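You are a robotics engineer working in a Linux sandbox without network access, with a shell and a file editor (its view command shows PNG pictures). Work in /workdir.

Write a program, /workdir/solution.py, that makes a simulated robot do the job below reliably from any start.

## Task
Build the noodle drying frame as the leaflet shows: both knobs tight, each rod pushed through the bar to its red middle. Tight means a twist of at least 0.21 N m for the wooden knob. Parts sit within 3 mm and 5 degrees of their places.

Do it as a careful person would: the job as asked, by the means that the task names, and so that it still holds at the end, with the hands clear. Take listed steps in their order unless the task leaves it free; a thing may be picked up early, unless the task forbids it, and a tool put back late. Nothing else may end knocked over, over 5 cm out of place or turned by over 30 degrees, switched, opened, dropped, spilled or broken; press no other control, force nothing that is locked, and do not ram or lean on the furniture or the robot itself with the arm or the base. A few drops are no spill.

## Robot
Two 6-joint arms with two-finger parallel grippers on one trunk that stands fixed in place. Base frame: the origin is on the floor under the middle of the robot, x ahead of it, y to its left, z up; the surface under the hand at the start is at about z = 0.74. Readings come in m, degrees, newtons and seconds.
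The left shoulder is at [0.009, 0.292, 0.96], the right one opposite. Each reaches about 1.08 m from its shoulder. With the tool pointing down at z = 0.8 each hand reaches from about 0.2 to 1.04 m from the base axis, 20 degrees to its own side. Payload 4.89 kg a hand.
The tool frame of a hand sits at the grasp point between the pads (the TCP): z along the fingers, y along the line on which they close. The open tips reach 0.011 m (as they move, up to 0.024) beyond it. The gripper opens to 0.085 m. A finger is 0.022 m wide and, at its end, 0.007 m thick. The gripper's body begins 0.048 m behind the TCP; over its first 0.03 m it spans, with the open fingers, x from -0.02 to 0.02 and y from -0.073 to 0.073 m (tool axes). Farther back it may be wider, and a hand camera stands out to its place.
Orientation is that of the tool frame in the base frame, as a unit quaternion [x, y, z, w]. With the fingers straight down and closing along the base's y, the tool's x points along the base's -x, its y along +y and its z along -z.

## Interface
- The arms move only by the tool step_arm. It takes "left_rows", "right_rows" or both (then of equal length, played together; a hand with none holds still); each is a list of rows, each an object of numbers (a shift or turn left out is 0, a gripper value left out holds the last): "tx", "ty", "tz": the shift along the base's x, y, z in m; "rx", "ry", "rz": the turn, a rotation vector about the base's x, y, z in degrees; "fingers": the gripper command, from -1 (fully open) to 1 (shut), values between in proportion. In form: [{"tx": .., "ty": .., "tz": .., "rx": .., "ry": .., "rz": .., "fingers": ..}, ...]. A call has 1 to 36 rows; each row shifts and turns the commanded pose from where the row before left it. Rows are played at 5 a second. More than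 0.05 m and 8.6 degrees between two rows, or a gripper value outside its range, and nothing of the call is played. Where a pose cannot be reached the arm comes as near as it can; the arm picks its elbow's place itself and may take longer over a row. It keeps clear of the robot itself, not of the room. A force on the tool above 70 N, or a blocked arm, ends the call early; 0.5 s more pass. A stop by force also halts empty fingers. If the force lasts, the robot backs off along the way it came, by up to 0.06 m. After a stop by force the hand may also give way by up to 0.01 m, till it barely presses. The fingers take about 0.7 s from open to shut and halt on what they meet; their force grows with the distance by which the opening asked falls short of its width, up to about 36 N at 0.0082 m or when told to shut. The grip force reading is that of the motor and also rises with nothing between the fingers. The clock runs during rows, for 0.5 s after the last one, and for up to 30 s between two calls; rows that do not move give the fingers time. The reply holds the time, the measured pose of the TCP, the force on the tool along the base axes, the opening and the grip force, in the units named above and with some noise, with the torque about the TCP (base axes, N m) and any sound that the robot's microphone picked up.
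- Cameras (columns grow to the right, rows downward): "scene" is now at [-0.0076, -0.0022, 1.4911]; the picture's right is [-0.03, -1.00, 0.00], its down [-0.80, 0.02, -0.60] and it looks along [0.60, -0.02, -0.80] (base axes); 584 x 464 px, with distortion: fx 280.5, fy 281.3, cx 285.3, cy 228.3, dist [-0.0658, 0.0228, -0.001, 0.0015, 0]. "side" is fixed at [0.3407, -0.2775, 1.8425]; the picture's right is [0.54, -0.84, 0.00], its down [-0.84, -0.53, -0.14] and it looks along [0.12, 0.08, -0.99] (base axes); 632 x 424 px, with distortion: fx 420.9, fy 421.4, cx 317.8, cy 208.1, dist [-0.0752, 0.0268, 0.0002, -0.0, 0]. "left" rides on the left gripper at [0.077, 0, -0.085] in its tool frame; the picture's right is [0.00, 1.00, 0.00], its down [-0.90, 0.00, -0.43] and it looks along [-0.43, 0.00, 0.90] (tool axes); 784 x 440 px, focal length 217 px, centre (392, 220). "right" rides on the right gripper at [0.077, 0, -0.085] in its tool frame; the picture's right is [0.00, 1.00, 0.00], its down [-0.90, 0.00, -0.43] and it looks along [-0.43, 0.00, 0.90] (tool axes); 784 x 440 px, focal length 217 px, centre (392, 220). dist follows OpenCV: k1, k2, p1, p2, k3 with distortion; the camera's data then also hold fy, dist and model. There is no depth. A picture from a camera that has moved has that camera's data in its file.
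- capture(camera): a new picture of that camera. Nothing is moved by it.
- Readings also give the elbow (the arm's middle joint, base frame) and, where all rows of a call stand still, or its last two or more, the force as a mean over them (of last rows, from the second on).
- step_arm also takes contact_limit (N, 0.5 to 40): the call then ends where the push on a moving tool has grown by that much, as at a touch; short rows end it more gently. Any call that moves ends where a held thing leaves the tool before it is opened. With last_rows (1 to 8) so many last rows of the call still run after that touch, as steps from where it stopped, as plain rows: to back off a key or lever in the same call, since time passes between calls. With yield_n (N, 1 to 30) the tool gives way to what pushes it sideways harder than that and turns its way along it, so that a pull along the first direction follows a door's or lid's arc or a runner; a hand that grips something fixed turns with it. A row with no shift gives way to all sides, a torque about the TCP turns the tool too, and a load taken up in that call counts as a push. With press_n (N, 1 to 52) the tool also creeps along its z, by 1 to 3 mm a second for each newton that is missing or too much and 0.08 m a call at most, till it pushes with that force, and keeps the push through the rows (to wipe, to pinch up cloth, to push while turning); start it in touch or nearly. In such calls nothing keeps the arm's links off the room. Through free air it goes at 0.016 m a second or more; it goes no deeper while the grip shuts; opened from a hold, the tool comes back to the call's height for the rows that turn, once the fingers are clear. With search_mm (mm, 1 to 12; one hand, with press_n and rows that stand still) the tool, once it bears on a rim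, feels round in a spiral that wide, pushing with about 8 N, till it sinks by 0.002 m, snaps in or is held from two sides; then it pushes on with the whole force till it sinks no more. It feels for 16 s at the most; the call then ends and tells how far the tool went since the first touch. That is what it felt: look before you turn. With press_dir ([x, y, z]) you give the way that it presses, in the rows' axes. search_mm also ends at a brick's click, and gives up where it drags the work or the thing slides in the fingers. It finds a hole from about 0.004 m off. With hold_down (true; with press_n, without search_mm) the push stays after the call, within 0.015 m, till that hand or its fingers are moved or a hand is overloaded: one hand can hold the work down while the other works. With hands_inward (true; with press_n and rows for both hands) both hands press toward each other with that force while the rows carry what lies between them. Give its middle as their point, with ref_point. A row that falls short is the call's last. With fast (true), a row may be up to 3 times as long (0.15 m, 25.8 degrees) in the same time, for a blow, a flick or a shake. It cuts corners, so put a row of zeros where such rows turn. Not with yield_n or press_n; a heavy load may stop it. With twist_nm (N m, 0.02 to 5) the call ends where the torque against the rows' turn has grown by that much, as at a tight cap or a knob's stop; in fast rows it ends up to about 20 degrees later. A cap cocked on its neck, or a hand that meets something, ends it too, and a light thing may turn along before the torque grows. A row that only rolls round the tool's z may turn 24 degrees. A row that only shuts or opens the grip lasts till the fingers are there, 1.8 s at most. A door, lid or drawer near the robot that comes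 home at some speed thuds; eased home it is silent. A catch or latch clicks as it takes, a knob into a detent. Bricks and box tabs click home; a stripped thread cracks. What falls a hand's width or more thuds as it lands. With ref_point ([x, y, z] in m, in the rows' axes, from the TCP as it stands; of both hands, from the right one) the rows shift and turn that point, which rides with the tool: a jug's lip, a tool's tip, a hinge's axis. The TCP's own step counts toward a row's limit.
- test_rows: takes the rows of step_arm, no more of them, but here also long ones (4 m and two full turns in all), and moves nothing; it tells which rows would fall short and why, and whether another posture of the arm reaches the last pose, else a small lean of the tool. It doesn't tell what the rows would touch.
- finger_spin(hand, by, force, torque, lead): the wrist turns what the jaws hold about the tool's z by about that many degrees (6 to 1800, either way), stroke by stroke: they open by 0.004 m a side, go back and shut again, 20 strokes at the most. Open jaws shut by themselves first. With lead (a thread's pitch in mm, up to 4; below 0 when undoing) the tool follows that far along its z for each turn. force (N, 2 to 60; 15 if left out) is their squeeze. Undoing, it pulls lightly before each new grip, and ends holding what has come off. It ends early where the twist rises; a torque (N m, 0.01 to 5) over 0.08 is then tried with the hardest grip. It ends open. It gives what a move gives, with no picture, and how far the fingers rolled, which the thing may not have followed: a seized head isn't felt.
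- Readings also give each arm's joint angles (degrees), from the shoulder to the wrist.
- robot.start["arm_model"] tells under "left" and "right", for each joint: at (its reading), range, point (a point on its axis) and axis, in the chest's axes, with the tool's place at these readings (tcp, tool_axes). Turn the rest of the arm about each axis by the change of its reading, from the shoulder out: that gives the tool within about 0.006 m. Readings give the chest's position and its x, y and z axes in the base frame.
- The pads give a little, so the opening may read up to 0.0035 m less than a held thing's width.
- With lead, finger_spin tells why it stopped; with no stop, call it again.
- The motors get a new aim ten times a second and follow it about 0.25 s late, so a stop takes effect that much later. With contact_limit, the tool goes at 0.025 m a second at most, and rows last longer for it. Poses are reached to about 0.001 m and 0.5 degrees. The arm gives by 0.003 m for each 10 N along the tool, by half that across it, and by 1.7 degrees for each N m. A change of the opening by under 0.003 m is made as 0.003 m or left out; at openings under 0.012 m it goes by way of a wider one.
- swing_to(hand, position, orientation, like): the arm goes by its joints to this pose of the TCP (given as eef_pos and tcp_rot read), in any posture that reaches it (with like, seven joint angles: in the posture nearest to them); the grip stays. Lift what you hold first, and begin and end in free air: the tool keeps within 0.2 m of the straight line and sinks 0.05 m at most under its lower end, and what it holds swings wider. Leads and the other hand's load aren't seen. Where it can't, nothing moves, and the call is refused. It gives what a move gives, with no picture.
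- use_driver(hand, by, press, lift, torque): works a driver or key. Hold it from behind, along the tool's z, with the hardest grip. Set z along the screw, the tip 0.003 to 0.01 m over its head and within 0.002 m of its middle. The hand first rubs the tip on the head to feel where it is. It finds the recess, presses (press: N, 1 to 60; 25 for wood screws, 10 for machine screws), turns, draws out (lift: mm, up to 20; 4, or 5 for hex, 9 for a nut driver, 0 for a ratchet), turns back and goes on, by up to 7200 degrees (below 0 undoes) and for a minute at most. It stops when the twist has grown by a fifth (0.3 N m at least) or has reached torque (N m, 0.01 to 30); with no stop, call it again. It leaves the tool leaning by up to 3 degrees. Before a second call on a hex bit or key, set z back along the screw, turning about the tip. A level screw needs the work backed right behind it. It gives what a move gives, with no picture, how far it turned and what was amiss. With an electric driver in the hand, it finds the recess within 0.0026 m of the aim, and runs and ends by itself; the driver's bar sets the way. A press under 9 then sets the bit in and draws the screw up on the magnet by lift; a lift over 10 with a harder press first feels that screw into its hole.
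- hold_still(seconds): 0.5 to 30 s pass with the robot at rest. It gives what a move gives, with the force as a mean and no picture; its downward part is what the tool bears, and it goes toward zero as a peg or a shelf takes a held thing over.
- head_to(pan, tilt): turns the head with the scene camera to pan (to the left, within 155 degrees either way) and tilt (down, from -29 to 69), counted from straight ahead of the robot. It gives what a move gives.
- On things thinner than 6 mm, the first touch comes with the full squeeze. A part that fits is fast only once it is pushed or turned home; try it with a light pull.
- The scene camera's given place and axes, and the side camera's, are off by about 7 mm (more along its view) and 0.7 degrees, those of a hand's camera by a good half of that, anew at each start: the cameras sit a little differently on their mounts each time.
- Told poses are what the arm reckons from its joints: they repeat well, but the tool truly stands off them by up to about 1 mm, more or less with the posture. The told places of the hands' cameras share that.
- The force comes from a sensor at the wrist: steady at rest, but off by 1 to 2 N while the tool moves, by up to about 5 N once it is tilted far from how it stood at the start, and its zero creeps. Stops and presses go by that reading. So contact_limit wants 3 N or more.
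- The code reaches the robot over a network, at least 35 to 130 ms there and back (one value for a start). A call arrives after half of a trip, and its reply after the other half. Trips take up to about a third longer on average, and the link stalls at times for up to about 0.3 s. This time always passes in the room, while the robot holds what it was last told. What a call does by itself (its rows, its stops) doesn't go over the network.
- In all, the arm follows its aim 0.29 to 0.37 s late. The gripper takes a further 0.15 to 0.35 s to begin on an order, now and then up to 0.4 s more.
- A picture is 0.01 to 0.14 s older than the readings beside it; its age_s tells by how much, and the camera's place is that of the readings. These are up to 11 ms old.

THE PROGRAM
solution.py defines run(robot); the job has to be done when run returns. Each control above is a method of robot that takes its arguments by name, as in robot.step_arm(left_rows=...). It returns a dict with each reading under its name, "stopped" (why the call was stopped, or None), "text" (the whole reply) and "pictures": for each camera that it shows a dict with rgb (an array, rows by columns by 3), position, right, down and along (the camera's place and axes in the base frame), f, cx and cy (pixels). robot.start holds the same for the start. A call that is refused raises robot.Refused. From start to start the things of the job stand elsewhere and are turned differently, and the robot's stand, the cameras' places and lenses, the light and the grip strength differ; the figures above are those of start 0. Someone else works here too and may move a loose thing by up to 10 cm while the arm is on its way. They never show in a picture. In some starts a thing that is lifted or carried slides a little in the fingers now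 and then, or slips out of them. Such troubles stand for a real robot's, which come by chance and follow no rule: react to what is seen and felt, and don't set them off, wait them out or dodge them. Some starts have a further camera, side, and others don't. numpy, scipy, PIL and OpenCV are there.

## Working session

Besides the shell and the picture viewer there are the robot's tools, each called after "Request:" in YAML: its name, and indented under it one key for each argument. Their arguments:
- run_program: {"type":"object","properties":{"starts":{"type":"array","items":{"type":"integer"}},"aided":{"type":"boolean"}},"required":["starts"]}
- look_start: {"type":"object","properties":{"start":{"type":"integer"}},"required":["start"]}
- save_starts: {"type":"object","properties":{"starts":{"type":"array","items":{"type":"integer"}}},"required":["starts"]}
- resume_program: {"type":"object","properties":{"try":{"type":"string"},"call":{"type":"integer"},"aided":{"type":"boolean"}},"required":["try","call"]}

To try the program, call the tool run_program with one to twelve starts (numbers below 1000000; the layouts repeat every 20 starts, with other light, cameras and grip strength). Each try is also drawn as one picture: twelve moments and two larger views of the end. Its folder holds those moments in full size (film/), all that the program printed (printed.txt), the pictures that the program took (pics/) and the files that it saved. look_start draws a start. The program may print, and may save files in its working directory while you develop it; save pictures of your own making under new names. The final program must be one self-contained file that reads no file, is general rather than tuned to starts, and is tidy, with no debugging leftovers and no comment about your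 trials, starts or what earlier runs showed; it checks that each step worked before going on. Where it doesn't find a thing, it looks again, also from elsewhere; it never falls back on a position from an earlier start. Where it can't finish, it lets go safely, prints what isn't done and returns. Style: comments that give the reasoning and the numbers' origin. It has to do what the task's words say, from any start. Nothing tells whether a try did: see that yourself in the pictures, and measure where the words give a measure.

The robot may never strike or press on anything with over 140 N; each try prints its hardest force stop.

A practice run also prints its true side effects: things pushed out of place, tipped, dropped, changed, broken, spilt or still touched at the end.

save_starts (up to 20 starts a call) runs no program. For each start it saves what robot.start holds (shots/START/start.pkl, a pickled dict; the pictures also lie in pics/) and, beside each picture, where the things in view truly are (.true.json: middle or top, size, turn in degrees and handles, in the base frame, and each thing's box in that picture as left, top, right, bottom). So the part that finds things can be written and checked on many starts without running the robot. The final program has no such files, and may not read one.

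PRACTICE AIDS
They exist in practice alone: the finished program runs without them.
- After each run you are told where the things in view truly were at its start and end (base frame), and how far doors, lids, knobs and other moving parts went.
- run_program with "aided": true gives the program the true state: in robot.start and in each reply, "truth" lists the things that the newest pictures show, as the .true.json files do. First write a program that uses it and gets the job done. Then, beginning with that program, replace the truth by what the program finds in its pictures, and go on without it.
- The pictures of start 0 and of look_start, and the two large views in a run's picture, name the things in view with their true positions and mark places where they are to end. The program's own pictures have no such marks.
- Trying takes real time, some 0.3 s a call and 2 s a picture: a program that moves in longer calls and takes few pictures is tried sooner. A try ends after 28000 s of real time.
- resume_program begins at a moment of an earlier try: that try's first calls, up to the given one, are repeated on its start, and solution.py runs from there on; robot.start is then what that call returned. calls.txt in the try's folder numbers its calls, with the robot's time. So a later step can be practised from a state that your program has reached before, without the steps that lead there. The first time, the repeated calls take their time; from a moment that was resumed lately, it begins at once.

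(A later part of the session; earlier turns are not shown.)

```bash
cd /workdir && ls -la . src tmp | head -100 && wc -l src/*
```

```text
.:
total 176
drwxr-xr-x  8 agent agent  4096 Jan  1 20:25 .
drwxr-xr-x 22 root  root   4096 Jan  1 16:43 ..
-rw-r--r--  1 agent agent   224 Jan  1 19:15 build.py
-rw-r--r--  1 agent agent  1643 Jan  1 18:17 col.py
-rw-r--r--  1 agent agent  4982 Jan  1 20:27 dev.py
-rw-r--r--  1 agent agent  1406 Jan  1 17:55 kin0.py
-rw-r--r--  1 agent agent  2988 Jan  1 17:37 lib0.py
-rw-r--r--  1 agent agent  2635 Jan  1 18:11 m2.py
-rw-r--r--  1 agent agent  3761 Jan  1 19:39 mock.py
-rw-r--r--  1 agent agent  2890 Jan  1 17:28 ortho0.py
drwxr-xr-x  2 agent agent  4096 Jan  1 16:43 pics
-rwxr-xr-x  1 agent agent   237 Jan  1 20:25 pr.sh
drwxr-xr-x 14 agent agent  4096 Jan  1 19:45 runs
drwxr-xr-x 22 agent agent  4096 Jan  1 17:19 shots
-rw-r--r--  1 agent agent 95921 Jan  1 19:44 solution.py
drwxr-xr-x  2 agent agent  4096 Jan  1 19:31 src
drwxr-xr-x  3 agent agent  4096 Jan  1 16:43 start0
-rw-r--r--  1 agent agent   209 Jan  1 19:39 sub.py
drwxr-xr-x  3 agent agent  4096 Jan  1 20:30 tmp
-rw-r--r--  1 agent agent   993 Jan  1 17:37 tools.py

src:
total 108
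drwxr-xr-x 2 agent agent  4096 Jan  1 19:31 .
drwxr-xr-x 8 agent agent  4096 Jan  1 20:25 ..
-rw-r--r-- 1 agent agent 13594 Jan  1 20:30 a_geometry.py
-rw-r--r-- 1 agent agent  7517 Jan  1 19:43 b_body.py
-rw-r--r-- 1 agent agent 20158 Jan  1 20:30 c_vision.py
-rw-r--r-- 1 agent agent 11882 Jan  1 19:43 d_motion.py
-rw-r--r-- 1 agent agent 10362 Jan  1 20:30 e_scene.py
-rw-r--r-- 1 agent agent 11330 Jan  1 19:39 f_plan.py
-rw-r--r-- 1 agent agent 16947 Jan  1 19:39 g_job.py

tmp:
total 10528
drwxr-xr-x 3 agent agent    4096 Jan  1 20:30 .
drwxr-xr-x 8 agent agent    4096 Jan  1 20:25 ..
-rw-r--r-- 1 agent agent 2699178 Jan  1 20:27 a.png
-rw-r--r-- 1 agent agent   23149 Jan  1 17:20 all.txt
-rw-r--r-- 1 agent agent 2902896 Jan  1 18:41 b.png
-rw-r--r-- 1 agent agent    5601 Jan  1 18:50 cal0.pkl
-rw-r--r-- 1 agent agent    5584 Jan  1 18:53 cal0b.pkl
-rw-r--r-- 1 agent agent    5963 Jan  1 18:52 cal7.pkl
-rw-r--r-- 1 agent agent    5963 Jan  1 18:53 cal7b.pkl
-rw-r--r-- 1 agent agent    5047 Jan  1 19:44 dev_job.py
-rw-r--r-- 1 agent agent     525 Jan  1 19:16 dev_survey.py
-rw-r--r-- 1 agent agent     744 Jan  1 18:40 l.py
-rw-r--r-- 1 agent agent     552 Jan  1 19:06 l2.py
-rw-r--r-- 1 agent agent 4998283 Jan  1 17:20 m.png
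-rw-r--r-- 1 agent agent    8947 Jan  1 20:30 m1.txt
-rw-r--r-- 1 agent agent    5513 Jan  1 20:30 m2.txt
-rw-r--r-- 1 agent agent     745 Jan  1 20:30 null.py
-rw-r--r-- 1 agent agent     510 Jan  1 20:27 q.py
drwxr-xr-x 2 agent agent    4096 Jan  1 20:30 src_009
-rw-r--r-- 1 agent agent     806 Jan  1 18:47 t1.py
-rw-r--r-- 1 agent agent     289 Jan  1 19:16 t10.py
-rw-r--r-- 1 agent agent     568 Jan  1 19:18 t11.py
-rw-r--r-- 1 agent agent    1170 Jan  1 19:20 t12.py
-rw-r--r-- 1 agent agent     405 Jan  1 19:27 t13.py
-rw-r--r-- 1 agent agent     475 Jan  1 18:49 t2.py
-rw-r--r-- 1 agent agent    1031 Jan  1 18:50 t3.py
-rw-r--r-- 1 agent agent    1041 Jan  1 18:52 t4.py
-rw-r--r-- 1 agent agent    1403 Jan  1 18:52 t5.py
-rw-r--r-- 1 agent agent    2179 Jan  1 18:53 t6.py
-rw-r--r-- 1 agent agent    4575 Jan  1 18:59 t7.py
-rw-r--r-- 1 agent agent    1070 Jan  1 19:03 t8.py
-rw-r--r-- 1 agent agent     609 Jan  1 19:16 t9.py
  313 src/a_geometry.py
  139 src/b_body.py
  364 src/c_vision.py
  234 src/d_motion.py
  194 src/e_scene.py
  220 src/f_plan.py
  396 src/g_job.py
 1860 total
```

```bash
cd /workdir && cat src/a_geometry* src/b_body*
```

```text
"""Build the noodle drying frame: two posts, the bar, two knobs, then six rods.

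The parts are found by fitting their known shapes to edges in the pictures, which also
calibrates the cameras. Every fit is made the same way: one hand holds the part just short of
its place, both hand cameras look, and the hand corrects until part and place line up.
Lengths are in metres, angles in degrees, poses are 4 x 4 matrices in the robot's base frame.
"""
import copy
import functools
import itertools
from collections import namedtuple

import cv2
import numpy as np
from scipy.sparse.csgraph import dijkstra
from scipy.spatial import ConvexHull
from scipy.spatial.transform import Rotation

X, Y, Z = np.eye(3)
HANDS = ('left', 'right')
OTHER = {'left': 'right', 'right': 'left'}
RNG = np.random.default_rng(1)


# --------------------------------------------------------------------------------- geometry

def dot(a, b):
    return np.einsum('...i,...i', a, b)


def norm(v):
    return np.sqrt(dot(v, v))


def unit(v):
    return v / np.maximum(norm(v), 1e-12)[..., None]


def pose(place=(0, 0, 0), axes=np.eye(3)):
    """A pose from its origin and axes; stacks of either give a stack of poses."""
    place, axes = np.asarray(place, float), np.asarray(axes, float)
    T = np.zeros(np.broadcast_shapes(place.shape[:-1], axes.shape[:-2]) + (4, 4))
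    T[..., :3, :3], T[..., :3, 3], T[..., 3, 3] = axes, place, 1
    return T


def turn(axis, degrees=1.0):
    """The turn by the rotation vector axis * degrees."""
    vector = np.radians(np.asarray(degrees, float)[..., None] * axis)
    axes = Rotation.from_rotvec(vector.reshape(-1, 3)).as_matrix()
    return pose(axes=axes.reshape(vector.shape + (3,)))


def inv(T):
    back = np.swapaxes(T[..., :3, :3], -1, -2)
    return pose(-(back @ T[..., :3, 3:])[..., 0], back)


def carry(T, points):
    return points @ np.swapaxes(T[..., :3, :3], -1, -2) + T[..., None, :3, 3]


def change(A, B):
    """Shift and rotation vector that lead from pose A to pose B, as six numbers."""
    R = B[..., :3, :3] @ np.swapaxes(A[..., :3, :3], -1, -2)
    spin = Rotation.from_matrix(R.reshape(-1, 3, 3)).as_rotvec(degrees=True)
    return np.concatenate([B[..., :3, 3] - A[..., :3, 3], spin.reshape(R.shape[:-1])], -1)


def changed(T, step):
    """The reverse of change: T shifted, and turned about its own origin."""
    return pose(T[..., :3, 3] + step[..., :3], (turn(step[..., 3:]) @ T)[..., :3, :3])


def shifted(T, by):
    return pose(by) @ T


def aim(z, y):
    """Axes with the given z, and y as near to the given one as can be."""
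    z = unit(np.asarray(z, float))
    x = unit(np.cross(y, z))
    return np.stack([x, np.cross(z, x), np.broadcast_to(z, x.shape)], -1)


def angle(u, v, axis=None):
    """Angle from u to v; signed if it is taken about an axis."""
    across = np.cross(u, v)
    return np.degrees(np.arctan2(norm(across) if axis is None else dot(across, axis), dot(u, v)))


def box(xs, ys, zs):
    """Corners of a box; a single number stands for the range from minus to plus that."""
    return np.array(list(itertools.product(*[(-r, r) if np.isscalar(r) else r
                                             for r in (xs, ys, zs)])), float)


def ring(radius, z, sides=16):
    a = (np.arange(sides) + 0.5) * 2 * np.pi / sides
    radius = radius * 2 / (1 + np.cos(np.pi / sides))     # as wide on average as the circle
    return np.column_stack([radius * np.cos(a), radius * np.sin(a), np.full(sides, z)])


def lathe(*profile, sides=16):
    """Corners of a turned piece from its (radius, z) profile."""
    return np.vstack([ring(r, z, sides) for r, z in profile])


class Solid:
    """A convex body, held as its corners and as planes n . p + d <= 0."""

    def __init__(self, corners, planes=None):
        self.corners = corners
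        self.planes = planes if planes is not None else \
            np.unique(ConvexHull(corners).equations.round(6), axis=0)
        self.low, self.high = corners.min(0), corners.max(0)

    def at(self, T):
        return Solid(carry(T, self.corners), self.planes @ inv(T))

    def grown(self, by):
        return Solid(box(*np.column_stack([self.low - by, self.high + by])),
                     self.planes - [0, 0, 0, by])

    def distance(self, points):
        """Never more than the true distance; below zero inside."""
        return (points @ self.planes[:, :3].T + self.planes[:, 3]).max(-1)

    def hides(self, eye, points, grow=0.0):
        """Which lines from the eye to the points pass through the body."""
        start = self.planes[:, :3] @ eye + self.planes[:, 3] - grow
        end = points @ self.planes[:, :3].T + self.planes[:, 3] - grow
        cut = start / np.where(np.abs(start - end) < 1e-12, 1e-12, start - end)
        enter = np.where(start > 0, np.where(end > 0, 2, cut), 0).max(-1)
        leave = np.where((start <= 0) & (end > 0), cut, 1).min(-1)
        return (enter < leave) & (start.max() > 0)


class Shape:
    """Convex pieces and marks on them, with samples along all their edges.

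    A sample knows the normals of the two faces that meet in it. From any viewpoint that tells
    whether it lies on the outline, on a visible crease, or is not to be seen.
    """

    def __init__(self, pieces, marks=(), step=0.005):
        self.solids = [Solid(corners) for corners in pieces]
        edges = []
        for corners in pieces:
            hull = ConvexHull(corners)
            normals = hull.equations[:, :3]
            for i, neighbours in enumerate(hull.neighbors):
                for j in neighbours:
                    if i < j and normals[i] @ normals[j] < 0.9999:
                        a, b = corners[np.intersect1d(hull.simplices[i], hull.simplices[j])]
                        edges.append((a, b, normals[i], normals[j], step))
        for loop, normal in marks:
            for a, b in zip(loop, np.roll(loop, 1, 0)):
                n = unit((a + b) * [1, 1, 0]) if normal is None else normal
                edges.append((a, b, n, n, step / 2))
        samples = []
        for a, b, n1, n2, pitch in edges:
            count = max(1, round(norm(b - a) / pitch))
            samples += [(a + (b - a) * (k + 0.5) / count, unit(b - a), n1, n2)
                        for k in range(count)]
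        self.points, self.along, self.n1, self.n2 = np.moveaxis(np.array(samples), 1, 0)
        bend = dot(self.n1, self.n2)
        self.mark = bend > 0.99999
        self.sharp = bend < 0.4         # a gentler bend stands for a round surface or a chamfer
        self.corners = np.vstack(pieces)

    def facing(self, eye, stride=1):
        """How far the eye stands in front of each sample's two faces."""
        return [eye @ n[::stride].T - dot(self.points, n)[::stride] for n in (self.n1, self.n2)]

    def seen(self, eye, stride=1):
        """(samples on the outline, all samples that show as an edge) for an eye."""
        f1, f2 = self.facing(eye, stride)
        outline = f1 * f2 < 0
        return outline, outline | ((self.sharp | self.mark)[::stride] & (f1 > 0) & (f2 > 0))


# ---------------------------------------------------------------------------------- the kit
# Sizes as measured on the parts. The posts, the bar, the knobs and the rods have their origin
# in their middle and z along their length.

TABLE_Z = 0.74              # the task's figure; the pictures refine it
BOARD_THICK = 0.014
BOARD_ON_BASE = pose([0.045, 0, -0.020])        # where to begin fitting the board
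POST_Y = 0.14               # mortises and pin holes, from the middle
ROD_YS = (0.10, 0.06, 0.02, -0.02, -0.06, -0.10)    # the leaflet's order: left three first
POST_OVER_BASE = 0.117      # middle to middle, as assembled
BAR_OVER_BASE = 0.217
KNOB_OVER_BAR = 0.0295
ROD_HALF, BAR_HALF = 0.11, 0.015


def bore(radius, normal, depth, z):
    """The rim of a hole in a side of the bar."""
    return carry(pose(normal * depth + z * Z, aim(normal, Z)), ring(radius, 0, 12)), normal


def mortise(y):
    return box(0.0084, (y - 0.0124, y + 0.0124), (0.013,))[[0, 1, 3, 2]], Z


SHAPES = {
    'base': Shape([np.vstack([box(0.065, 0.17, (-0.0097, 0.013)), box(0.061, 0.166, (-0.013,))])],
                  [mortise(POST_Y), mortise(-POST_Y)]),
    # The board carries the two rails of the rods' rack.
    'board': Shape([box(0.1595, 0.4195, (-0.007, 0.0066))] +
                   [box((x - 0.005, x + 0.005), (-0.409, -0.203), (0.006, 0.0227))
                    for x in (-0.075, 0.075)], step=0.012),
    'leaflet': Shape([np.vstack([box(0.094, 0.21, (-0.1325,)), box((0.056,), 0.21, (0.1325,))])],
                     step=0.012),
    # Body, tenon, pin and threaded stud.
    'post': Shape([np.vstack([box(0.012, 0.0145, (-0.1038, 0.0857)),
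                              box(0.0105, 0.016, (-0.1038, 0.0857))]),
                   np.vstack([box(0.008, 0.012, (-0.119, -0.1037)), box(0.006, 0.01, (-0.121,))]),
                   lathe((0.007, 0.0856), (0.007, 0.1087), (0.0057, 0.112)),
                   lathe((0.0025, 0.1119), (0.0025, 0.121), sides=12)], step=0.004),
    # The rods pass along the bar's x, the pins along its y.
    'bar': Shape([box(BAR_HALF, 0.014, 0.17)],
                 [bore(0.0053, s * X, BAR_HALF, z) for s in (1, -1) for z in ROD_YS] +
                 [bore(0.0073, s * Y, 0.014, z) for s in (1, -1) for z in (POST_Y, -POST_Y)]),
    # Neck and head.
    'knob': Shape([lathe((0.0106, -0.0155), (0.0106, -0.0065), sides=24),
                   lathe((0.0106, -0.0066), (0.0158, -0.0015), (0.0158, 0.0113), (0.0112, 0.0155),
                         sides=24)], [(ring(0.0034, -0.0155, 8), -Z)], step=0.002),
    'rod': Shape([lathe((0.0033, -ROD_HALF), (0.005, -0.107), (0.005, 0.107), (0.0033, ROD_HALF))],
                 [(ring(0.005, z), None) for z in (BAR_HALF, -BAR_HALF)], step=0.006),
}
LYING = [turn(Y, 90), turn(Y, 90) @ turn(Z, 90)]
# How a thing can rest on a level top. On its side a knob leans on its narrower neck.
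RESTS = {'base': [pose()], 'leaflet': [pose()], 'post': LYING, 'bar': LYING, 'rod': LYING[:1],
         'knob': [pose(), turn(Y, 180), turn(Y, 70)]}


class Thing:
    """Something with a pose that the pictures can correct; pose is None while it is lost."""

    def __init__(self, kind=None, T=None):
        self.kind, self.shape = kind, SHAPES.get(kind)
        self.pose = self.last = T
        self.anchor = None if kind else T       # where it should be, if anything tells that
        self.site = None                        # its place in the frame, once it is there
        self.hand = None                        # the hand that holds it,
        self.gripped = self.in_hand = None      # its pose in that hand at first, and now
        self.match = self.shown = self.mark = 0

    @property
    def proof(self):
        """Edge samples that the pictures bear out, less half of those that they do not."""
        return self.shown * (1.5 * self.match - 0.5)

    def lose(self):
        self.last = self.pose
        self.pose = self.anchor = self.site = self.hand = None

    def solids(self):
        return [solid.at(self.pose) for solid in self.shape.solids]


def solids_of(things):
    return [solid for thing in things if thing.pose is not None for solid in thing.solids()]


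class Ground:
    """A height map of the table and of what lies low on it."""
    CELL = 0.003

    def __init__(self, table_z, things):
        self.table_z = table_z
        xs, ys = np.arange(0, 1.3, self.CELL), np.arange(-1, 1, self.CELL)
        self.grid = np.stack(np.meshgrid(xs, ys, indexing='ij'), -1)
        self.top = np.full(self.grid.shape[:2], table_z)
        for solid in solids_of(things):
            if solid.high[2] < table_z + 0.07:
                (i0, j0), (i1, j1) = self.cell(solid.low), self.cell(solid.high)
                top = self.top[i0:i1 + 1, j0:j1 + 1]
                np.maximum(top, solid.high[2] * self.under(solid, self.grid[i0:i1 + 1, j0:j1 + 1]),
                           out=top)

    @staticmethod
    def under(solid, places):
        outline = ConvexHull(solid.corners[:, :2]).equations
        return (places @ outline[:, :2].T + outline[:, 2]).max(-1) < 0

    def cell(self, points):
        index = np.rint((points[..., :2] - self.grid[0, 0]) / self.CELL).astype(int)
        return np.clip(index, 0, np.array(self.top.shape) - 1)

    def height(self, points):
        index = self.cell(points)
        return self.top[index[..., 0], index[..., 1]]

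    def settle(self, shape, poses):
        """Poses let down onto the map; a long part slopes if one end comes to lie higher."""
        slopes, length = np.zeros(1), unit(poses[:, :3, 2] * [1, 1, 0])
        if shape in (SHAPES['post'], SHAPES['bar'], SHAPES['rod']):
            slopes = np.array([0, 2, -2, 4, -4, 6, -6, 9, -9, 13, -13.0])
            level = np.cross(Z, length) * np.degrees(np.arcsin(poses[:, 2, 2:3].clip(-1, 1)))
            poses = changed(poses, np.hstack([0 * level, level]))
        probes = np.vstack([shape.points[::1 + len(shape.points) // 40],
                            shape.corners[::1 + len(shape.corners) // 12]])
        arms = carry(poses, probes) - poses[:, None, :3, 3]
        need = self.height(arms + poses[:, None, :3, 3]) - arms[..., 2]
        out = dot(arms, length[:, None])
        heights = np.stack([(need - out * np.sin(np.radians(s))).max(1) for s in slopes], 1)
        best = (heights + 2e-5 * np.abs(slopes)).argmin(1)
        rise = (heights[np.arange(len(poses)), best] - poses[:, 2, 3])[:, None] * Z
        return changed(poses, np.hstack([rise, np.cross(length, Z) * slopes[best, None]]))


# ------------------------------------------------------------------------- the robot's body

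JAW = 0.085
# The hand camera in the tool frame, from the task.
CAMERA = pose([0.077, 0, -0.085], np.column_stack([Y, unit(np.array([-0.9025, 0, -0.4307])),
                                                   unit(np.array([-0.4307, 0, 0.9025]))]))


def tip_reach(width):
    """How far the fingertips stand beyond the TCP; they swing on links 57 mm long."""
    return 0.011 - 0.0432 + np.sqrt(0.05715 ** 2 - (width / 2 - 0.0051) ** 2)


def link(half_x, half_wide, a, b):
    """A finger's link between two (y, z) points."""
    a, b = np.array([0, *a]), np.array([0, *b])
    return carry(pose(a, aim(b - a, X)), box(half_wide, half_x, (-half_wide / 2,
                                                                 norm(b - a) + half_wide / 2)))


GRIPPERS = {}


def gripper(width):
    """The gripper's shape at an opening, in the tool frame, measured in pictures of it."""
    key = round(width * 1000)
    if key not in GRIPPERS:
        y, tip = key / 2000, tip_reach(key / 1000)
        elbow = (np.interp(key, [0, 30, 85], [0.055, 0.059, 0.062]),
                 np.interp(key, [0, 30, 85], [-0.063, -0.068, -0.085]))
        finger = [np.vstack([box(0.011, (y, y + 0.0075), (tip,)),
                             box(0.011, (y, y + 0.014), (tip - 0.012, tip - 0.040))]),
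                  box(0.014, (y + 0.002, y + 0.032), (tip - 0.056, tip - 0.040)),
                  link(0.0195, 0.006, (0.013, -0.078), (y + 0.0076, tip - 0.046)),
                  link(0.014, 0.007, (y + 0.0255, tip - 0.049), elbow),
                  link(0.014, 0.007, (0.03, -0.087), elbow)]
        body = [np.vstack([box(0.02, 0.036, (-0.105, -0.054)), box(0.008, 0.02, (-0.048,))]),
                lathe((0.039, -0.145), (0.039, -0.100), sides=12),
                carry(CAMERA, box(0.013, 0.013, (-0.027, -0.002))),
                box((0.03, 0.085), 0.012, (-0.125, -0.105)),
                box((-0.06, -0.03), 0.018, (-0.12, -0.085))]
        GRIPPERS[key] = Shape(finger + [c * [1, -1, 1] for c in finger] + body, step=0.006)
    return GRIPPERS[key]


class Arm:
    """Kinematics of one arm, from the model that the robot gives of itself."""
    JOINTS = [0, 1, 3, 4, 5, 6]         # the third reading is not a joint

    def __init__(self, start, hand):
        model = start['arm_model'][hand]
        chest = pose(start['chest position'], np.array(start['chest axes']).T)
        self.home, self.limits, points, axes = (
            np.array(model[key], float)[self.JOINTS] for key in ('at', 'range', 'point', 'axis'))
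        self.points, self.axes = carry(chest, points), unit(axes @ chest[:3, :3].T)
        tool = np.array(model['tool_axes'])
        self.tool = chest @ pose(model['tcp'], aim(tool[2], tool[1]))
        foot, shoulder, elbow, wrist, knuckle, flange = self.points
        side, z = self.axes[1], self.tool[:3, 2]
        # The last two axes cross in the wrist's centre.
        self.back = (self.tool[:3, 3] - knuckle) @ z
        centre = self.tool[:3, 3] - self.back * z
        self.offset = (centre - foot) @ side
        self.lengths = [norm(np.cross(b - a, side))
                        for a, b in ((foot, elbow), (elbow, wrist), (wrist, centre))]
        self.senses = np.sign([1, 1, self.axes[2] @ side, self.axes[3] @ side,
                               self.axes[4] @ np.cross(z, side), self.axes[5] @ z])
        self.zero = self.home - self.bends(self.tool)[0]
        # The tubes and joint housings: (joints that move it, from, to, radius).
        out = side * ((shoulder - foot) @ side)
        self.tubes = [(1, foot, shoulder + 0.25 * out, 0.07), (2, shoulder, elbow + out, 0.06),
                      (2, elbow + 1.3 * out, elbow - 0.2 * out, 0.065), (3, elbow, wrist, 0.05),
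                      (3, wrist + 0.3 * (wrist - knuckle), knuckle, 0.046),
                      (4, knuckle + 0.35 * (knuckle - centre), centre, 0.046),
                      (5, centre - 0.035 * z, flange, 0.046)]
        balls = [(moved, point, radius) for moved, a, b, radius in self.tubes
                 for point in np.linspace(a, b, 2 + int(norm(b - a) / 0.035))]
        self.ball_link, self.ball_place, self.ball_radius = map(np.array, zip(*balls))
        self.prisms = [(moved, Solid(carry(pose(a, aim(b - a, [1, 1, 1])),
                                           lathe((r, -r / 2), (r, norm(b - a) + r / 2), sides=8))))
                       for moved, a, b, r in self.tubes]

    def bends(self, T):
        """The joint angles but for their zeros, elbow up, and whether the pose is in reach."""
        z, (upper, fore, short) = T[..., :3, 2], self.lengths
        centre = T[..., :3, 3] - self.back * z - self.points[0]
        out = np.hypot(centre[..., 0], centre[..., 1])
        heading = (np.arctan2(centre[..., 1], centre[..., 0])
                   - np.arcsin(np.clip(self.offset / out, -1, 1)))
        ahead = np.stack([np.cos(heading), np.sin(heading), 0 * heading], -1)
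        side = np.cross(Z, ahead)
        across = unit(np.cross(z, side))
        wrist = centre - short * across
        r, h = dot(wrist, ahead), wrist[..., 2]
        span = np.hypot(r, h)
        cosine = (upper ** 2 + span ** 2 - fore ** 2) / (2 * upper * span)
        rise = np.arctan2(h, r) + np.arccos(np.clip(cosine, -1, 1))
        elbow = upper * (np.cos(rise)[..., None] * ahead + np.sin(rise)[..., None] * Z)
        forearm = (r[..., None] * ahead + h[..., None] * Z) - elbow
        bends = np.stack([angle(X, ahead, self.axes[0]), angle(Z, elbow, side),
                          angle(elbow, forearm, side), angle(forearm, across, side),
                          angle(side, z, -across) * -1, angle(across, T[..., :3, 0], z)], -1)
        return bends * self.senses, (np.abs(cosine) < 1) & (out > abs(self.offset) + 0.05)

    def solve(self, T):
        """Joint angles for tool poses, and the degrees that they keep from any limit."""
        bends, reached = self.bends(T)
        middle = self.limits.mean(1)
        q = (bends + self.zero - middle + 180) % 360 - 180 + middle
        spare = np.minimum(q - self.limits[:, 0], self.limits[:, 1] - q)
        # With the wrist straight, or the elbow, a small move takes a large swing of the joints.
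        spare[..., 4] = 65 - np.abs(q[..., 4] - 90)
        spare[..., 2] = np.minimum(spare[..., 2], q[..., 2] - 20)
        return q, np.where(reached, spare.min(-1), -90)

    def links(self, q):
        """How each link has moved from where it was at the start."""
        moves = [np.broadcast_to(np.eye(4), q.shape[:-1] + (4, 4))]
        for k, (point, axis) in enumerate(zip(self.points, self.axes)):
            moves.append(moves[-1] @ pose(point) @ turn(axis, q[..., k] - self.home[k])
                         @ pose(-point))
        return np.stack(moves, -3)

    def tcp(self, q):
        return self.links(q)[..., 6, :, :] @ self.tool

    def balls(self, q):
        moves = self.links(q)[..., self.ball_link, :3, :]
        return dot(moves[..., :3], self.ball_place[:, None]) + moves[..., 3]

    def solids(self, T, width):
        moves = self.links(self.solve(T)[0])
        return ([solid.at(T) for solid in gripper(width).solids] +
                [solid.at(moves[moved]) for moved, solid in self.prisms])

    def guard(self, T, width):
        """The arm as the other one has to see it: the robot keeps a gap between the two."""
        return [solid.grown(0.01) for solid in self.solids(T, width)]
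```

```bash
cd /workdir && cat src/c_vision*
```

```text
# ----------------------------------------------------------------------------------- vision

BINS = 12           # edge directions, over the full circle
UNSEEN = 255
GRAIN = 90.0
# Brightness, red against blue, and green against both. Hue counts more than brightness, so
# that the shadow along a part's foot does not pass for its edge.
CONTRAST = np.array([[0.33, 0.33, 0.33], [0.9, 0, -0.9], [0.4, -0.8, 0.4]], np.float32).T


class View:
    """A picture, where it was taken from, and the parts of the robot that stood in its way."""

    def __init__(self, picture, camera, mount, robot_solids):
        self.camera, self.mount, self.robot = camera, mount, robot_solids
        self.told = pose(picture['position'], aim(picture['along'], picture['down']))
        self.slack = Thing(T=pose())        # the arm stands a little off its told pose
        self.halo = 0.0                     # pixels by which blur widens every outline
        self.focal = np.array([picture['f'], picture.get('fy', picture['f'])])
        self.centre = np.array([picture['cx'], picture['cy']]) - 0.5
        rgb = np.ascontiguousarray(picture['rgb'][..., :3])
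        if picture.get('dist') is not None:
            lens = np.vstack([np.column_stack([np.diag(self.focal), self.centre]), Z])
            rgb = cv2.undistort(rgb, lens, np.array(picture['dist'], float))
        self.rgb = cv2.GaussianBlur(rgb.astype(np.float32), (0, 0), 0.6)
        self.size = np.array(rgb.shape[1::-1])
        self.edges = self.find_edges()

    def find_edges(self):
        """Edge pixels as (column, row, direction in bins, whether from warm to cold, strength).

        Ratios of colours depend neither on the exposure nor, across an edge, on the cast. The
        kit's woods are all warmer than the board and the table.
        """
        log = np.log(cv2.GaussianBlur(self.rgb, (0, 0), 0.6) + 20)
        dx, dy = (cv2.Sobel(log, -1, *order, scale=125) for order in ((1, 0), (0, 1)))
        channel = (dx ** 2 + dy ** 2).argmax(-1)[..., None]
        dx, dy = (np.take_along_axis(d, channel, -1)[..., 0] for d in (dx, dy))
        rows, columns = np.nonzero(cv2.Canny(dx.astype(np.int16), dy.astype(np.int16),
                                             22, 38, L2gradient=True))
        warm = cv2.GaussianBlur(log @ np.float32([1.5, -1, -0.5]), (0, 0), 1.0)
        gradient = np.column_stack([dx[rows, columns], dy[rows, columns]])
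        normal = unit(gradient)
        slope = dot(normal, np.column_stack([cv2.Sobel(warm, -1, *order, scale=1 / 8)[rows, columns]
                                             for order in ((1, 0), (0, 1))]))
        normal *= np.where(slope > 0, -1, 1)[:, None]
        direction = np.arctan2(normal[:, 1], normal[:, 0]) * BINS / (2 * np.pi)
        return columns, rows, direction, np.abs(slope) > 0.014, norm(gradient)

    @property
    def eye(self):
        return self.told @ self.mount.pose @ self.slack.pose

    def pixels(self, local):
        """Pixels of points that are given in the camera's frame."""
        return local[..., :2] / np.maximum(local[..., 2:], 1e-3) * self.focal + self.centre

    def inside(self, pixels, border=3):
        return np.all((pixels > border) & (pixels < self.size - 1 - border), -1)

    def colour(self, pixels):
        grid = pixels.astype(np.float32)
        return cv2.remap(self.rgb, grid[..., 0], grid[..., 1], cv2.INTER_CUBIC,
                         borderMode=cv2.BORDER_REPLICATE)

    def silhouette(self, solids):
        mask, back = np.zeros(self.size[::-1], np.uint8), inv(self.eye)
        for solid in solids:
            corners = carry(back, solid.corners)
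            front, rear = corners[corners[:, 2] > 0.01], corners[corners[:, 2] <= 0.01][:, None]
            if len(front) and solid.distance(self.eye[:3, 3]) > 0.012:
                cuts = rear + (front - rear) * (0.01 - rear[..., 2:]) / (front - rear)[..., 2:]
                outline = self.pixels(np.vstack([front, cuts.reshape(-1, 3)]))
                cv2.fillConvexPoly(mask, cv2.convexHull(outline.round().astype(np.int32)), 1)
        return mask

    def hidden(self, points, solids):
        """Which points lie behind the robot or behind one of the solids."""
        eye, hidden, both = self.eye[:3, 3], np.zeros(len(points), bool), solids + self.robot
        low, high = np.array([(solid.low, solid.high) for solid in both]).swapaxes(0, 1)
        middles = (low + high) / 2 - eye
        # A line has to meet the ball round a solid to meet the solid.
        near = dot(middles, middles) - (unit(points - eye) @ middles.T) ** 2 < \
            dot(high - low, high - low) / 4
        for k in np.flatnonzero(near.any(0)):
            which = near[:, k] & ~hidden
            if which.any() and (k < len(solids) or both[k].distance(eye) > 0.012):
                hidden[which] = both[k].hides(eye, points[which],
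                                              -0.0004 if k < len(solids) else 0.0005)
        return hidden

    def predict(self, thing, solids):
        """The thing's edge samples that should show: (index, pixel, normal, on the outline)."""
        shape, T = thing.shape, inv(self.eye) @ thing.pose
        eye = inv(T)[:3, 3]
        outline, seen = shape.seen(eye)
        local = carry(T, shape.points)
        # The two edges of a face that is seen nearly edge on blur into one.
        slant = np.min([np.where(f > 0, f, 1) for f in shape.facing(eye)], 0) / norm(local)
        seen &= ~shape.sharp | (slant * 0.025 * self.focal[0] / norm(local) > 2.5)
        seen &= (local[:, 2] > 0.02) & self.inside(self.pixels(local))
        seen &= norm(np.cross(shape.along, unit(shape.points - eye))) > 0.15
        index = np.flatnonzero(seen)
        index = index[~self.hidden(carry(thing.pose, shape.points[index]), solids)]
        pixels, normals = self.edge_normals(local[index], shape.along[index] @ T[:3, :3].T,
                                            (shape.n1 + shape.n2)[index] @ T[:3, :3].T)
        return index, pixels, normals, outline[index]

    def edge_normals(self, local, along, outward):
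        plane = np.cross(local, along)
        plane *= np.sign(dot(plane, outward) + 1e-12)[:, None]
        return self.pixels(local), unit(plane[:, :2])

    def match(self, pixels, normals, reach):
        """Offset of the likeliest edge along each normal, and its clearness from 0 to 1."""
        steps = np.arange(-reach - 1, reach + 1.1, 0.5)
        colours = self.colour(pixels[:, None] + steps[:, None] * normals[:, None])
        slope = norm((colours[:, 2:] - colours[:, :-2]) @ CONTRAST)
        contrast = slope / (norm(colours[:, 1:-1]) + 35)
        peak = (slope[:, 1:-1] >= slope[:, :-2]) & (slope[:, 1:-1] > slope[:, 2:])
        merit = peak * np.minimum(contrast[:, 1:-1], 0.12) * np.exp(-(steps[2:-2] / reach) ** 2)
        best, row = merit.argmax(1), np.arange(len(pixels))
        a, b, c = (slope[row, best + k] for k in range(3))
        between = np.clip((a - c) / np.minimum(a - 2 * b + c, -1e-6) / 2, -0.5, 0.5)
        clear = (contrast[row, best + 1] / 0.025) ** 4 * peak[row, best]
        return steps[best + 2] + between / 2, clear / (1 + clear)

    def chart(self, known):
        """The edges that no known thing explains: (their warm pixels, distance maps).

        There is a map for each direction from warm to cold, and one for each direction of any
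        edge. They hold quarters of a pixel.
        """
        solids = solids_of(known)
        covered = self.silhouette(self.robot + solids_of(t for t in known if t.kind == 'leaflet'))
        explained = np.zeros_like(covered)
        for thing in known:
            _, pixels, normals, _ = self.predict(thing, solids)
            half = normals[:, ::-1] * [1, -1] * (6 if thing.kind == 'board' else 3)
            cv2.polylines(explained, np.stack([pixels - half, pixels + half], 1).round()
                          .astype(np.int32), False, 1, 3)
        covered = cv2.dilate(covered, np.ones((5, 5), np.uint8))
        columns, rows, direction, warm, strength = self.edges
        # The grain of the known wooden things is fainter than the edge of a part on them.
        wood = self.silhouette(solids_of(t for t in known if t.kind != 'board'))[rows, columns]
        new = ((covered | explained)[rows, columns] == 0) & (strength > GRAIN * wood)
        maps = []
        for k in range(BINS + BINS // 2):
            period = BINS if k < BINS else BINS // 2
            off = np.abs((direction - k + period / 2) % period - period / 2)
            chosen = new & (off < 0.85) & (warm | (k >= BINS))
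            blank = np.ones_like(covered)
            blank[rows[chosen], columns[chosen]] = 0
            quarters = np.minimum(4 * cv2.distanceTransform(blank, cv2.DIST_L2, 3), UNSEEN - 1)
            maps.append(np.where(covered, UNSEEN, quarters).astype(np.uint8))
        heading = direction * 2 * np.pi / BINS
        seeds = np.column_stack([columns, rows, np.cos(heading), np.sin(heading)])[new & warm]
        return (seeds[:, :2], seeds[:, 2:]), np.array(maps)

    def rate(self, thing, poses, maps, blur, stride):
        """How much of the thing's edges each pose lays on edges of the picture."""
        shape, T = thing.shape, (inv(self.eye) @ poses).astype(np.float32)
        outline, seen = shape.seen(inv(T)[:, :3, 3], stride)
        which, index = np.nonzero(seen)
        R = T[which, :3, :3]
        local, along, outward = (np.einsum('nij,nj->ni', R, v[::stride].astype(np.float32)[index])
                                 for v in (shape.points, shape.along, shape.n1 + shape.n2))
        local += T[which, :3, 3]
        pixels, normals = self.edge_normals(local, along, outward)
        keep = self.inside(pixels) & (local[:, 2] > 0.02)
        which, index, (u, v) = which[keep], index[keep], np.rint(pixels[keep]).astype(int).T
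        direction = np.rint(np.arctan2(normals[keep, 1], normals[keep, 0]) * BINS / (2 * np.pi))
        direction = direction.astype(int)
        worth = np.exp(-0.5 * (np.arange(256) / 4 / blur) ** 2) - 0.25
        worth[UNSEEN] = 0
        plain = worth[maps[BINS + direction % (BINS // 2), v, u]]
        wooden = outline[which, index] & (thing.kind != 'leaflet')
        signed = np.where(wooden, worth[maps[direction % BINS, v, u]], plain)
        return np.bincount(which, plain + signed, len(poses)) * stride / 2


def breed(thing, views, maps, poses, vary, blurs):
    """Keep the best poses and vary them by less and less; returns poses, the best first."""
    for k, blur in enumerate(blurs):
        if k:
            scale = blur / blurs[0] * RNG.uniform(0.1, 1, (500, 1))
            poses = np.concatenate([poses, vary(poses[RNG.integers(0, len(poses), 500)], scale)])
        stride = 1 + len(thing.shape.points) // (120 if k == 0 else 300)
        marks = sum(view.rate(thing, poses, m, blur, stride) for view, m in zip(views, maps))
        poses = poses[np.argsort(-marks)[:500]]
        # An early favourite is often a partial match, so a pose drops back for each better
        # one that is much like it.
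        alike = (norm(poses[:, None, :3, 3] - poses[:, :3, 3]) < 0.02) & \
            (poses[:, :3, 2] @ poses[:, :3, 2].T > 0.9)
        poses = poses[np.argsort(np.arange(len(poses)) + 60 * np.tril(alike, -1).sum(1))[:24]]
    return poses


def belief(shift, spin, axes=np.eye(3)):
    """The information matrix of a pose that is known to `shift` and `spin` along some axes."""
    both = np.kron(np.eye(2), axes)
    sigma = np.concatenate([np.broadcast_to(shift, 3), np.broadcast_to(spin, 3)])
    return both @ np.diag(sigma ** -2.0) @ both.T


def fit(views, things, beliefs, solids, reaches=(3, 2, 1.5)):
    """Least squares of edge offsets over the poses in `beliefs` ({thing: information}).

    Those may be things in view, camera mounts and the views' slacks. `solids()` tells what
    can hide an edge. Each thing gets `match`, the share of its visible edges that the
    pictures bear out, and `shown`, how many samples that is of.
    """
    free = {thing: 6 * k for k, thing in enumerate(beliefs)}
    anchors = {thing: thing.pose if thing.anchor is None else thing.anchor for thing in free}
    size = 6 * len(free) + len(views)
    prior = np.diag(np.full(size, 0.3 ** -2))           # a halo is about 0.3 px
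    for thing, k in free.items():
        prior[k:k + 6, k:k + 6] = beliefs[thing]
    for reach in reaches:
        blocks, obstacles = [], solids()
        for (v, view), thing in itertools.product(enumerate(views), things):
            index, pixels, normals, outline = view.predict(thing, obstacles)
            if not len(index):
                continue
            offset, clear = view.match(pixels, normals, reach)
            points = carry(thing.pose, thing.shape.points[index])
            local = carry(inv(view.eye), points)
            pull = normals * view.focal / local[:, 2:]
            pull = np.column_stack([pull, -dot(pull, local[:, :2]) / local[:, 2]])
            J = np.zeros((len(index), size))
            J[:, 6 * len(free) + v] = outline
            for body in (view.mount, view.slack):
                if body in free:
                    J[:, free[body]:][:, :6] = -np.hstack([pull, np.radians(np.cross(local, pull))])
            if thing in free:
                pull = pull @ view.eye[:3, :3].T
                J[:, free[thing]:][:, :6] = np.hstack(
                    [pull, np.radians(np.cross(points - thing.pose[:3, 3], pull))])
            blocks.append((J, offset - view.halo * outline, clear,
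                           np.full(len(index), things.index(thing))))
        if not blocks:
            blocks = [(np.zeros((0, size)), np.zeros(0), np.zeros(0), np.zeros(0, int))]
        J, offset, clear, owner = map(np.concatenate, zip(*blocks))
        gone = np.concatenate([change(anchors[t], t.pose) for t in free] +
                              [[view.halo for view in views]])
        step = np.zeros(size)
        for scale in (reach / 2, reach / 3, reach / 4):
            # Neighbouring samples err together, so each counts as good to one pixel only.
            weight = clear / (1 + ((offset - J @ step) / scale) ** 2) ** 2
            information = J.T @ (J * weight[:, None]) + prior
            step = np.linalg.solve(information, J.T @ (weight * offset) - prior @ gone)
        for thing, k in free.items():
            thing.pose = changed(thing.pose, step[k:k + 6])
        for view, more in zip(views, step[6 * len(free):]):
            view.halo += more
    borne_out = clear * (np.abs(offset - J @ step) < 0.9)
    for k, thing in enumerate(things):
        thing.shown = np.sum(owner == k)
        thing.match = borne_out[owner == k].sum() / max(thing.shown, 1)


def slacks(views):
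    """The task puts the tool within about 1 mm of its told pose."""
    return {view.slack: belief(0.0005, 0.06) for view in views}


def resting(thing):
    """A thing that lies may be anywhere and turned any way, but at its height and level."""
    return belief([0.02, 0.02, 0.002], [8, 8, 8] if thing.kind == 'knob' else [2, 2, 10])


def on_table(points):
    return (points[:, 0] > 0.18) & (points[:, 0] < 1.1) & (np.abs(points[:, 1]) < 0.9)


def guesses(thing, views, seeds, ground, middle, radius, count=6000):
    """Resting poses that each lay a point of the thing's outline on a warm edge pixel."""
    if thing.kind == 'leaflet':     # no wood, but it stands at the back and faces the robot
        places = RNG.uniform([0.6, -0.7, 0], [1.1, 0.7, 0], (count, 3))
        return ground.settle(thing.shape, pose(places) @ turn(Z, RNG.normal(0, 15, count)))
    rows = []
    for view, (pixels, normals) in zip(views, seeds):
        rays, beside = (np.column_stack([(p - view.centre) / view.focal, np.ones(len(p))])
                        @ view.eye[:3, :3].T for p in (pixels, pixels + normals[:, ::-1] * [-1, 1]))
        eye = np.tile(view.eye[:3, 3], (len(rays), 1))
        hits = eye + rays * (ground.table_z - eye[:, 2:]) / np.minimum(rays[:, 2:], -0.01)
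        useful = (rays[:, 2] < -0.2) & (norm(hits[:, :2] - middle) < radius) & on_table(hits)
        rows.append(np.hstack([eye, rays, np.cross(beside, rays) * [1, 1, 0]])[useful])
    rows = np.vstack(rows)
    if not len(rows):
        return np.zeros((0, 4, 4))
    eye, ray, outward = np.split(rows[RNG.integers(0, len(rows), count)], 3, 1)
    shape, rests = thing.shape, np.array(RESTS[thing.kind])
    poses = rests[RNG.integers(0, len(rests), count)]
    index = RNG.choice(np.flatnonzero(~shape.mark), count)
    normal = dot(poses[:, :3, :3], unit(shape.n1 + shape.n2)[index, None]) * [1, 1, 0]
    poses = turn(Z, angle(normal, outward, Z) + RNG.normal(0, 3, count)) @ poses
    spot = dot(poses[:, :3, :3], shape.points[index, None])
    poses[:, 2, 3] = ground.table_z + BOARD_THICK - carry(poses, shape.corners)[..., 2].min(1)
    for _ in range(2):
        level = (poses[:, 2, 3] + spot[:, 2])[:, None]
        poses[:, :3, 3] = eye + ray * (level - eye[:, 2:]) / ray[:, 2:] - spot
        poses = ground.settle(shape, poses)
    return poses[(norm(normal) > 0.3) & on_table(poses[:, :3, 3])]


def search(thing, views, known, ground, near=None, radius=np.inf):
    """Put a thing where it best explains the edges that the known things leave over."""
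    seeds, maps = zip(*[view.chart(known) for view in views])
    size = np.ptp(thing.shape.corners, axis=0)
    poses = guesses(thing, views, seeds, ground, 0 if near is None else near[:2, 3], radius)
    if near is not None:
        poses = np.concatenate([near[None], poses])
    if not len(poses):
        thing.match = thing.shown = 0
        return

    def vary(parents, scale):
        step = RNG.normal(size=(len(parents), 6)) * scale
        if thing.kind == 'knob':        # it may lean on anything, and looks much the same any way
            return changed(parents, step * [0.006, 0.006, 0.005, 70, 70, 70])
        step *= [0.01, 0.01, 0, 0, 0, 6]
        lengthwise = parents[:, :3, size.argmax()] * [1, 1, 0]
        step[:, :3] += lengthwise * RNG.normal(size=scale.shape) * scale * size.max() / 6
        if thing.kind == 'post':        # it may have been taken end for end, or on the wrong side
            other = np.array([pose([0, 0, -0.018]) @ turn(X, 180), turn(Z, 90)] + 10 * [pose()])
            parents = parents @ other[RNG.integers(0, len(other), len(parents))]
        return ground.settle(thing.shape, changed(parents, step))

    tried = []
    for T in breed(thing, views, maps, poses, vary, (7, 5, 4, 3, 2, 1.5)):
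        if len(tried) < (6 if thing.kind == 'knob' else 3) and all(
                norm(T[:3, 3] - t[:3, 3]) > 0.005 or angle(T[:3, 2], t[:3, 2]) > 30
                for *_, t in tried):
            thing.pose = T
            fit(views, [thing], {thing: resting(thing)}, lambda: solids_of(known + [thing]))
            mark = sum(view.rate(thing, thing.pose[None], m, 1.2, 1)[0]
                       for view, m in zip(views, maps))
            tried.append((mark, thing.match, thing.shown, thing.pose))
    thing.mark, thing.match, thing.shown, thing.pose = max(tried, key=lambda t: t[0])


def track(thing, views, known, pivot, spread):
    """Put a thing where it fits best near its pose, give or take `spread` about a pivot pose."""
    maps = [view.chart(known)[1] for view in views]

    def vary(parents, scale):
        step = RNG.normal(size=(len(parents), 6)) * spread * scale
        return pivot @ changed(pose(), step) @ inv(pivot) @ parents

    poses = vary(np.tile(thing.pose, (2000, 1, 1)), np.linspace(0, 1.6, 2000)[:, None])
    thing.pose = breed(thing, views, maps, poses, lambda parents, scale: vary(parents, scale / 2),
                       (4, 3, 2, 1.5, 1.2))[0]


def register(view, base):
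    """Turn and shift a view, as far as its mount may be off, until it shows the base in place."""
    shown = Thing('base', base.pose)
    track(shown, [view], [], view.eye, np.repeat([0.005, 0.6], 3))
    fit([view], [shown], {shown: belief(0.005, 1.0)}, shown.solids)
    view.slack.pose = inv(view.told @ view.mount.pose) @ base.pose @ inv(shown.pose) @ view.eye
    return shown.match
```

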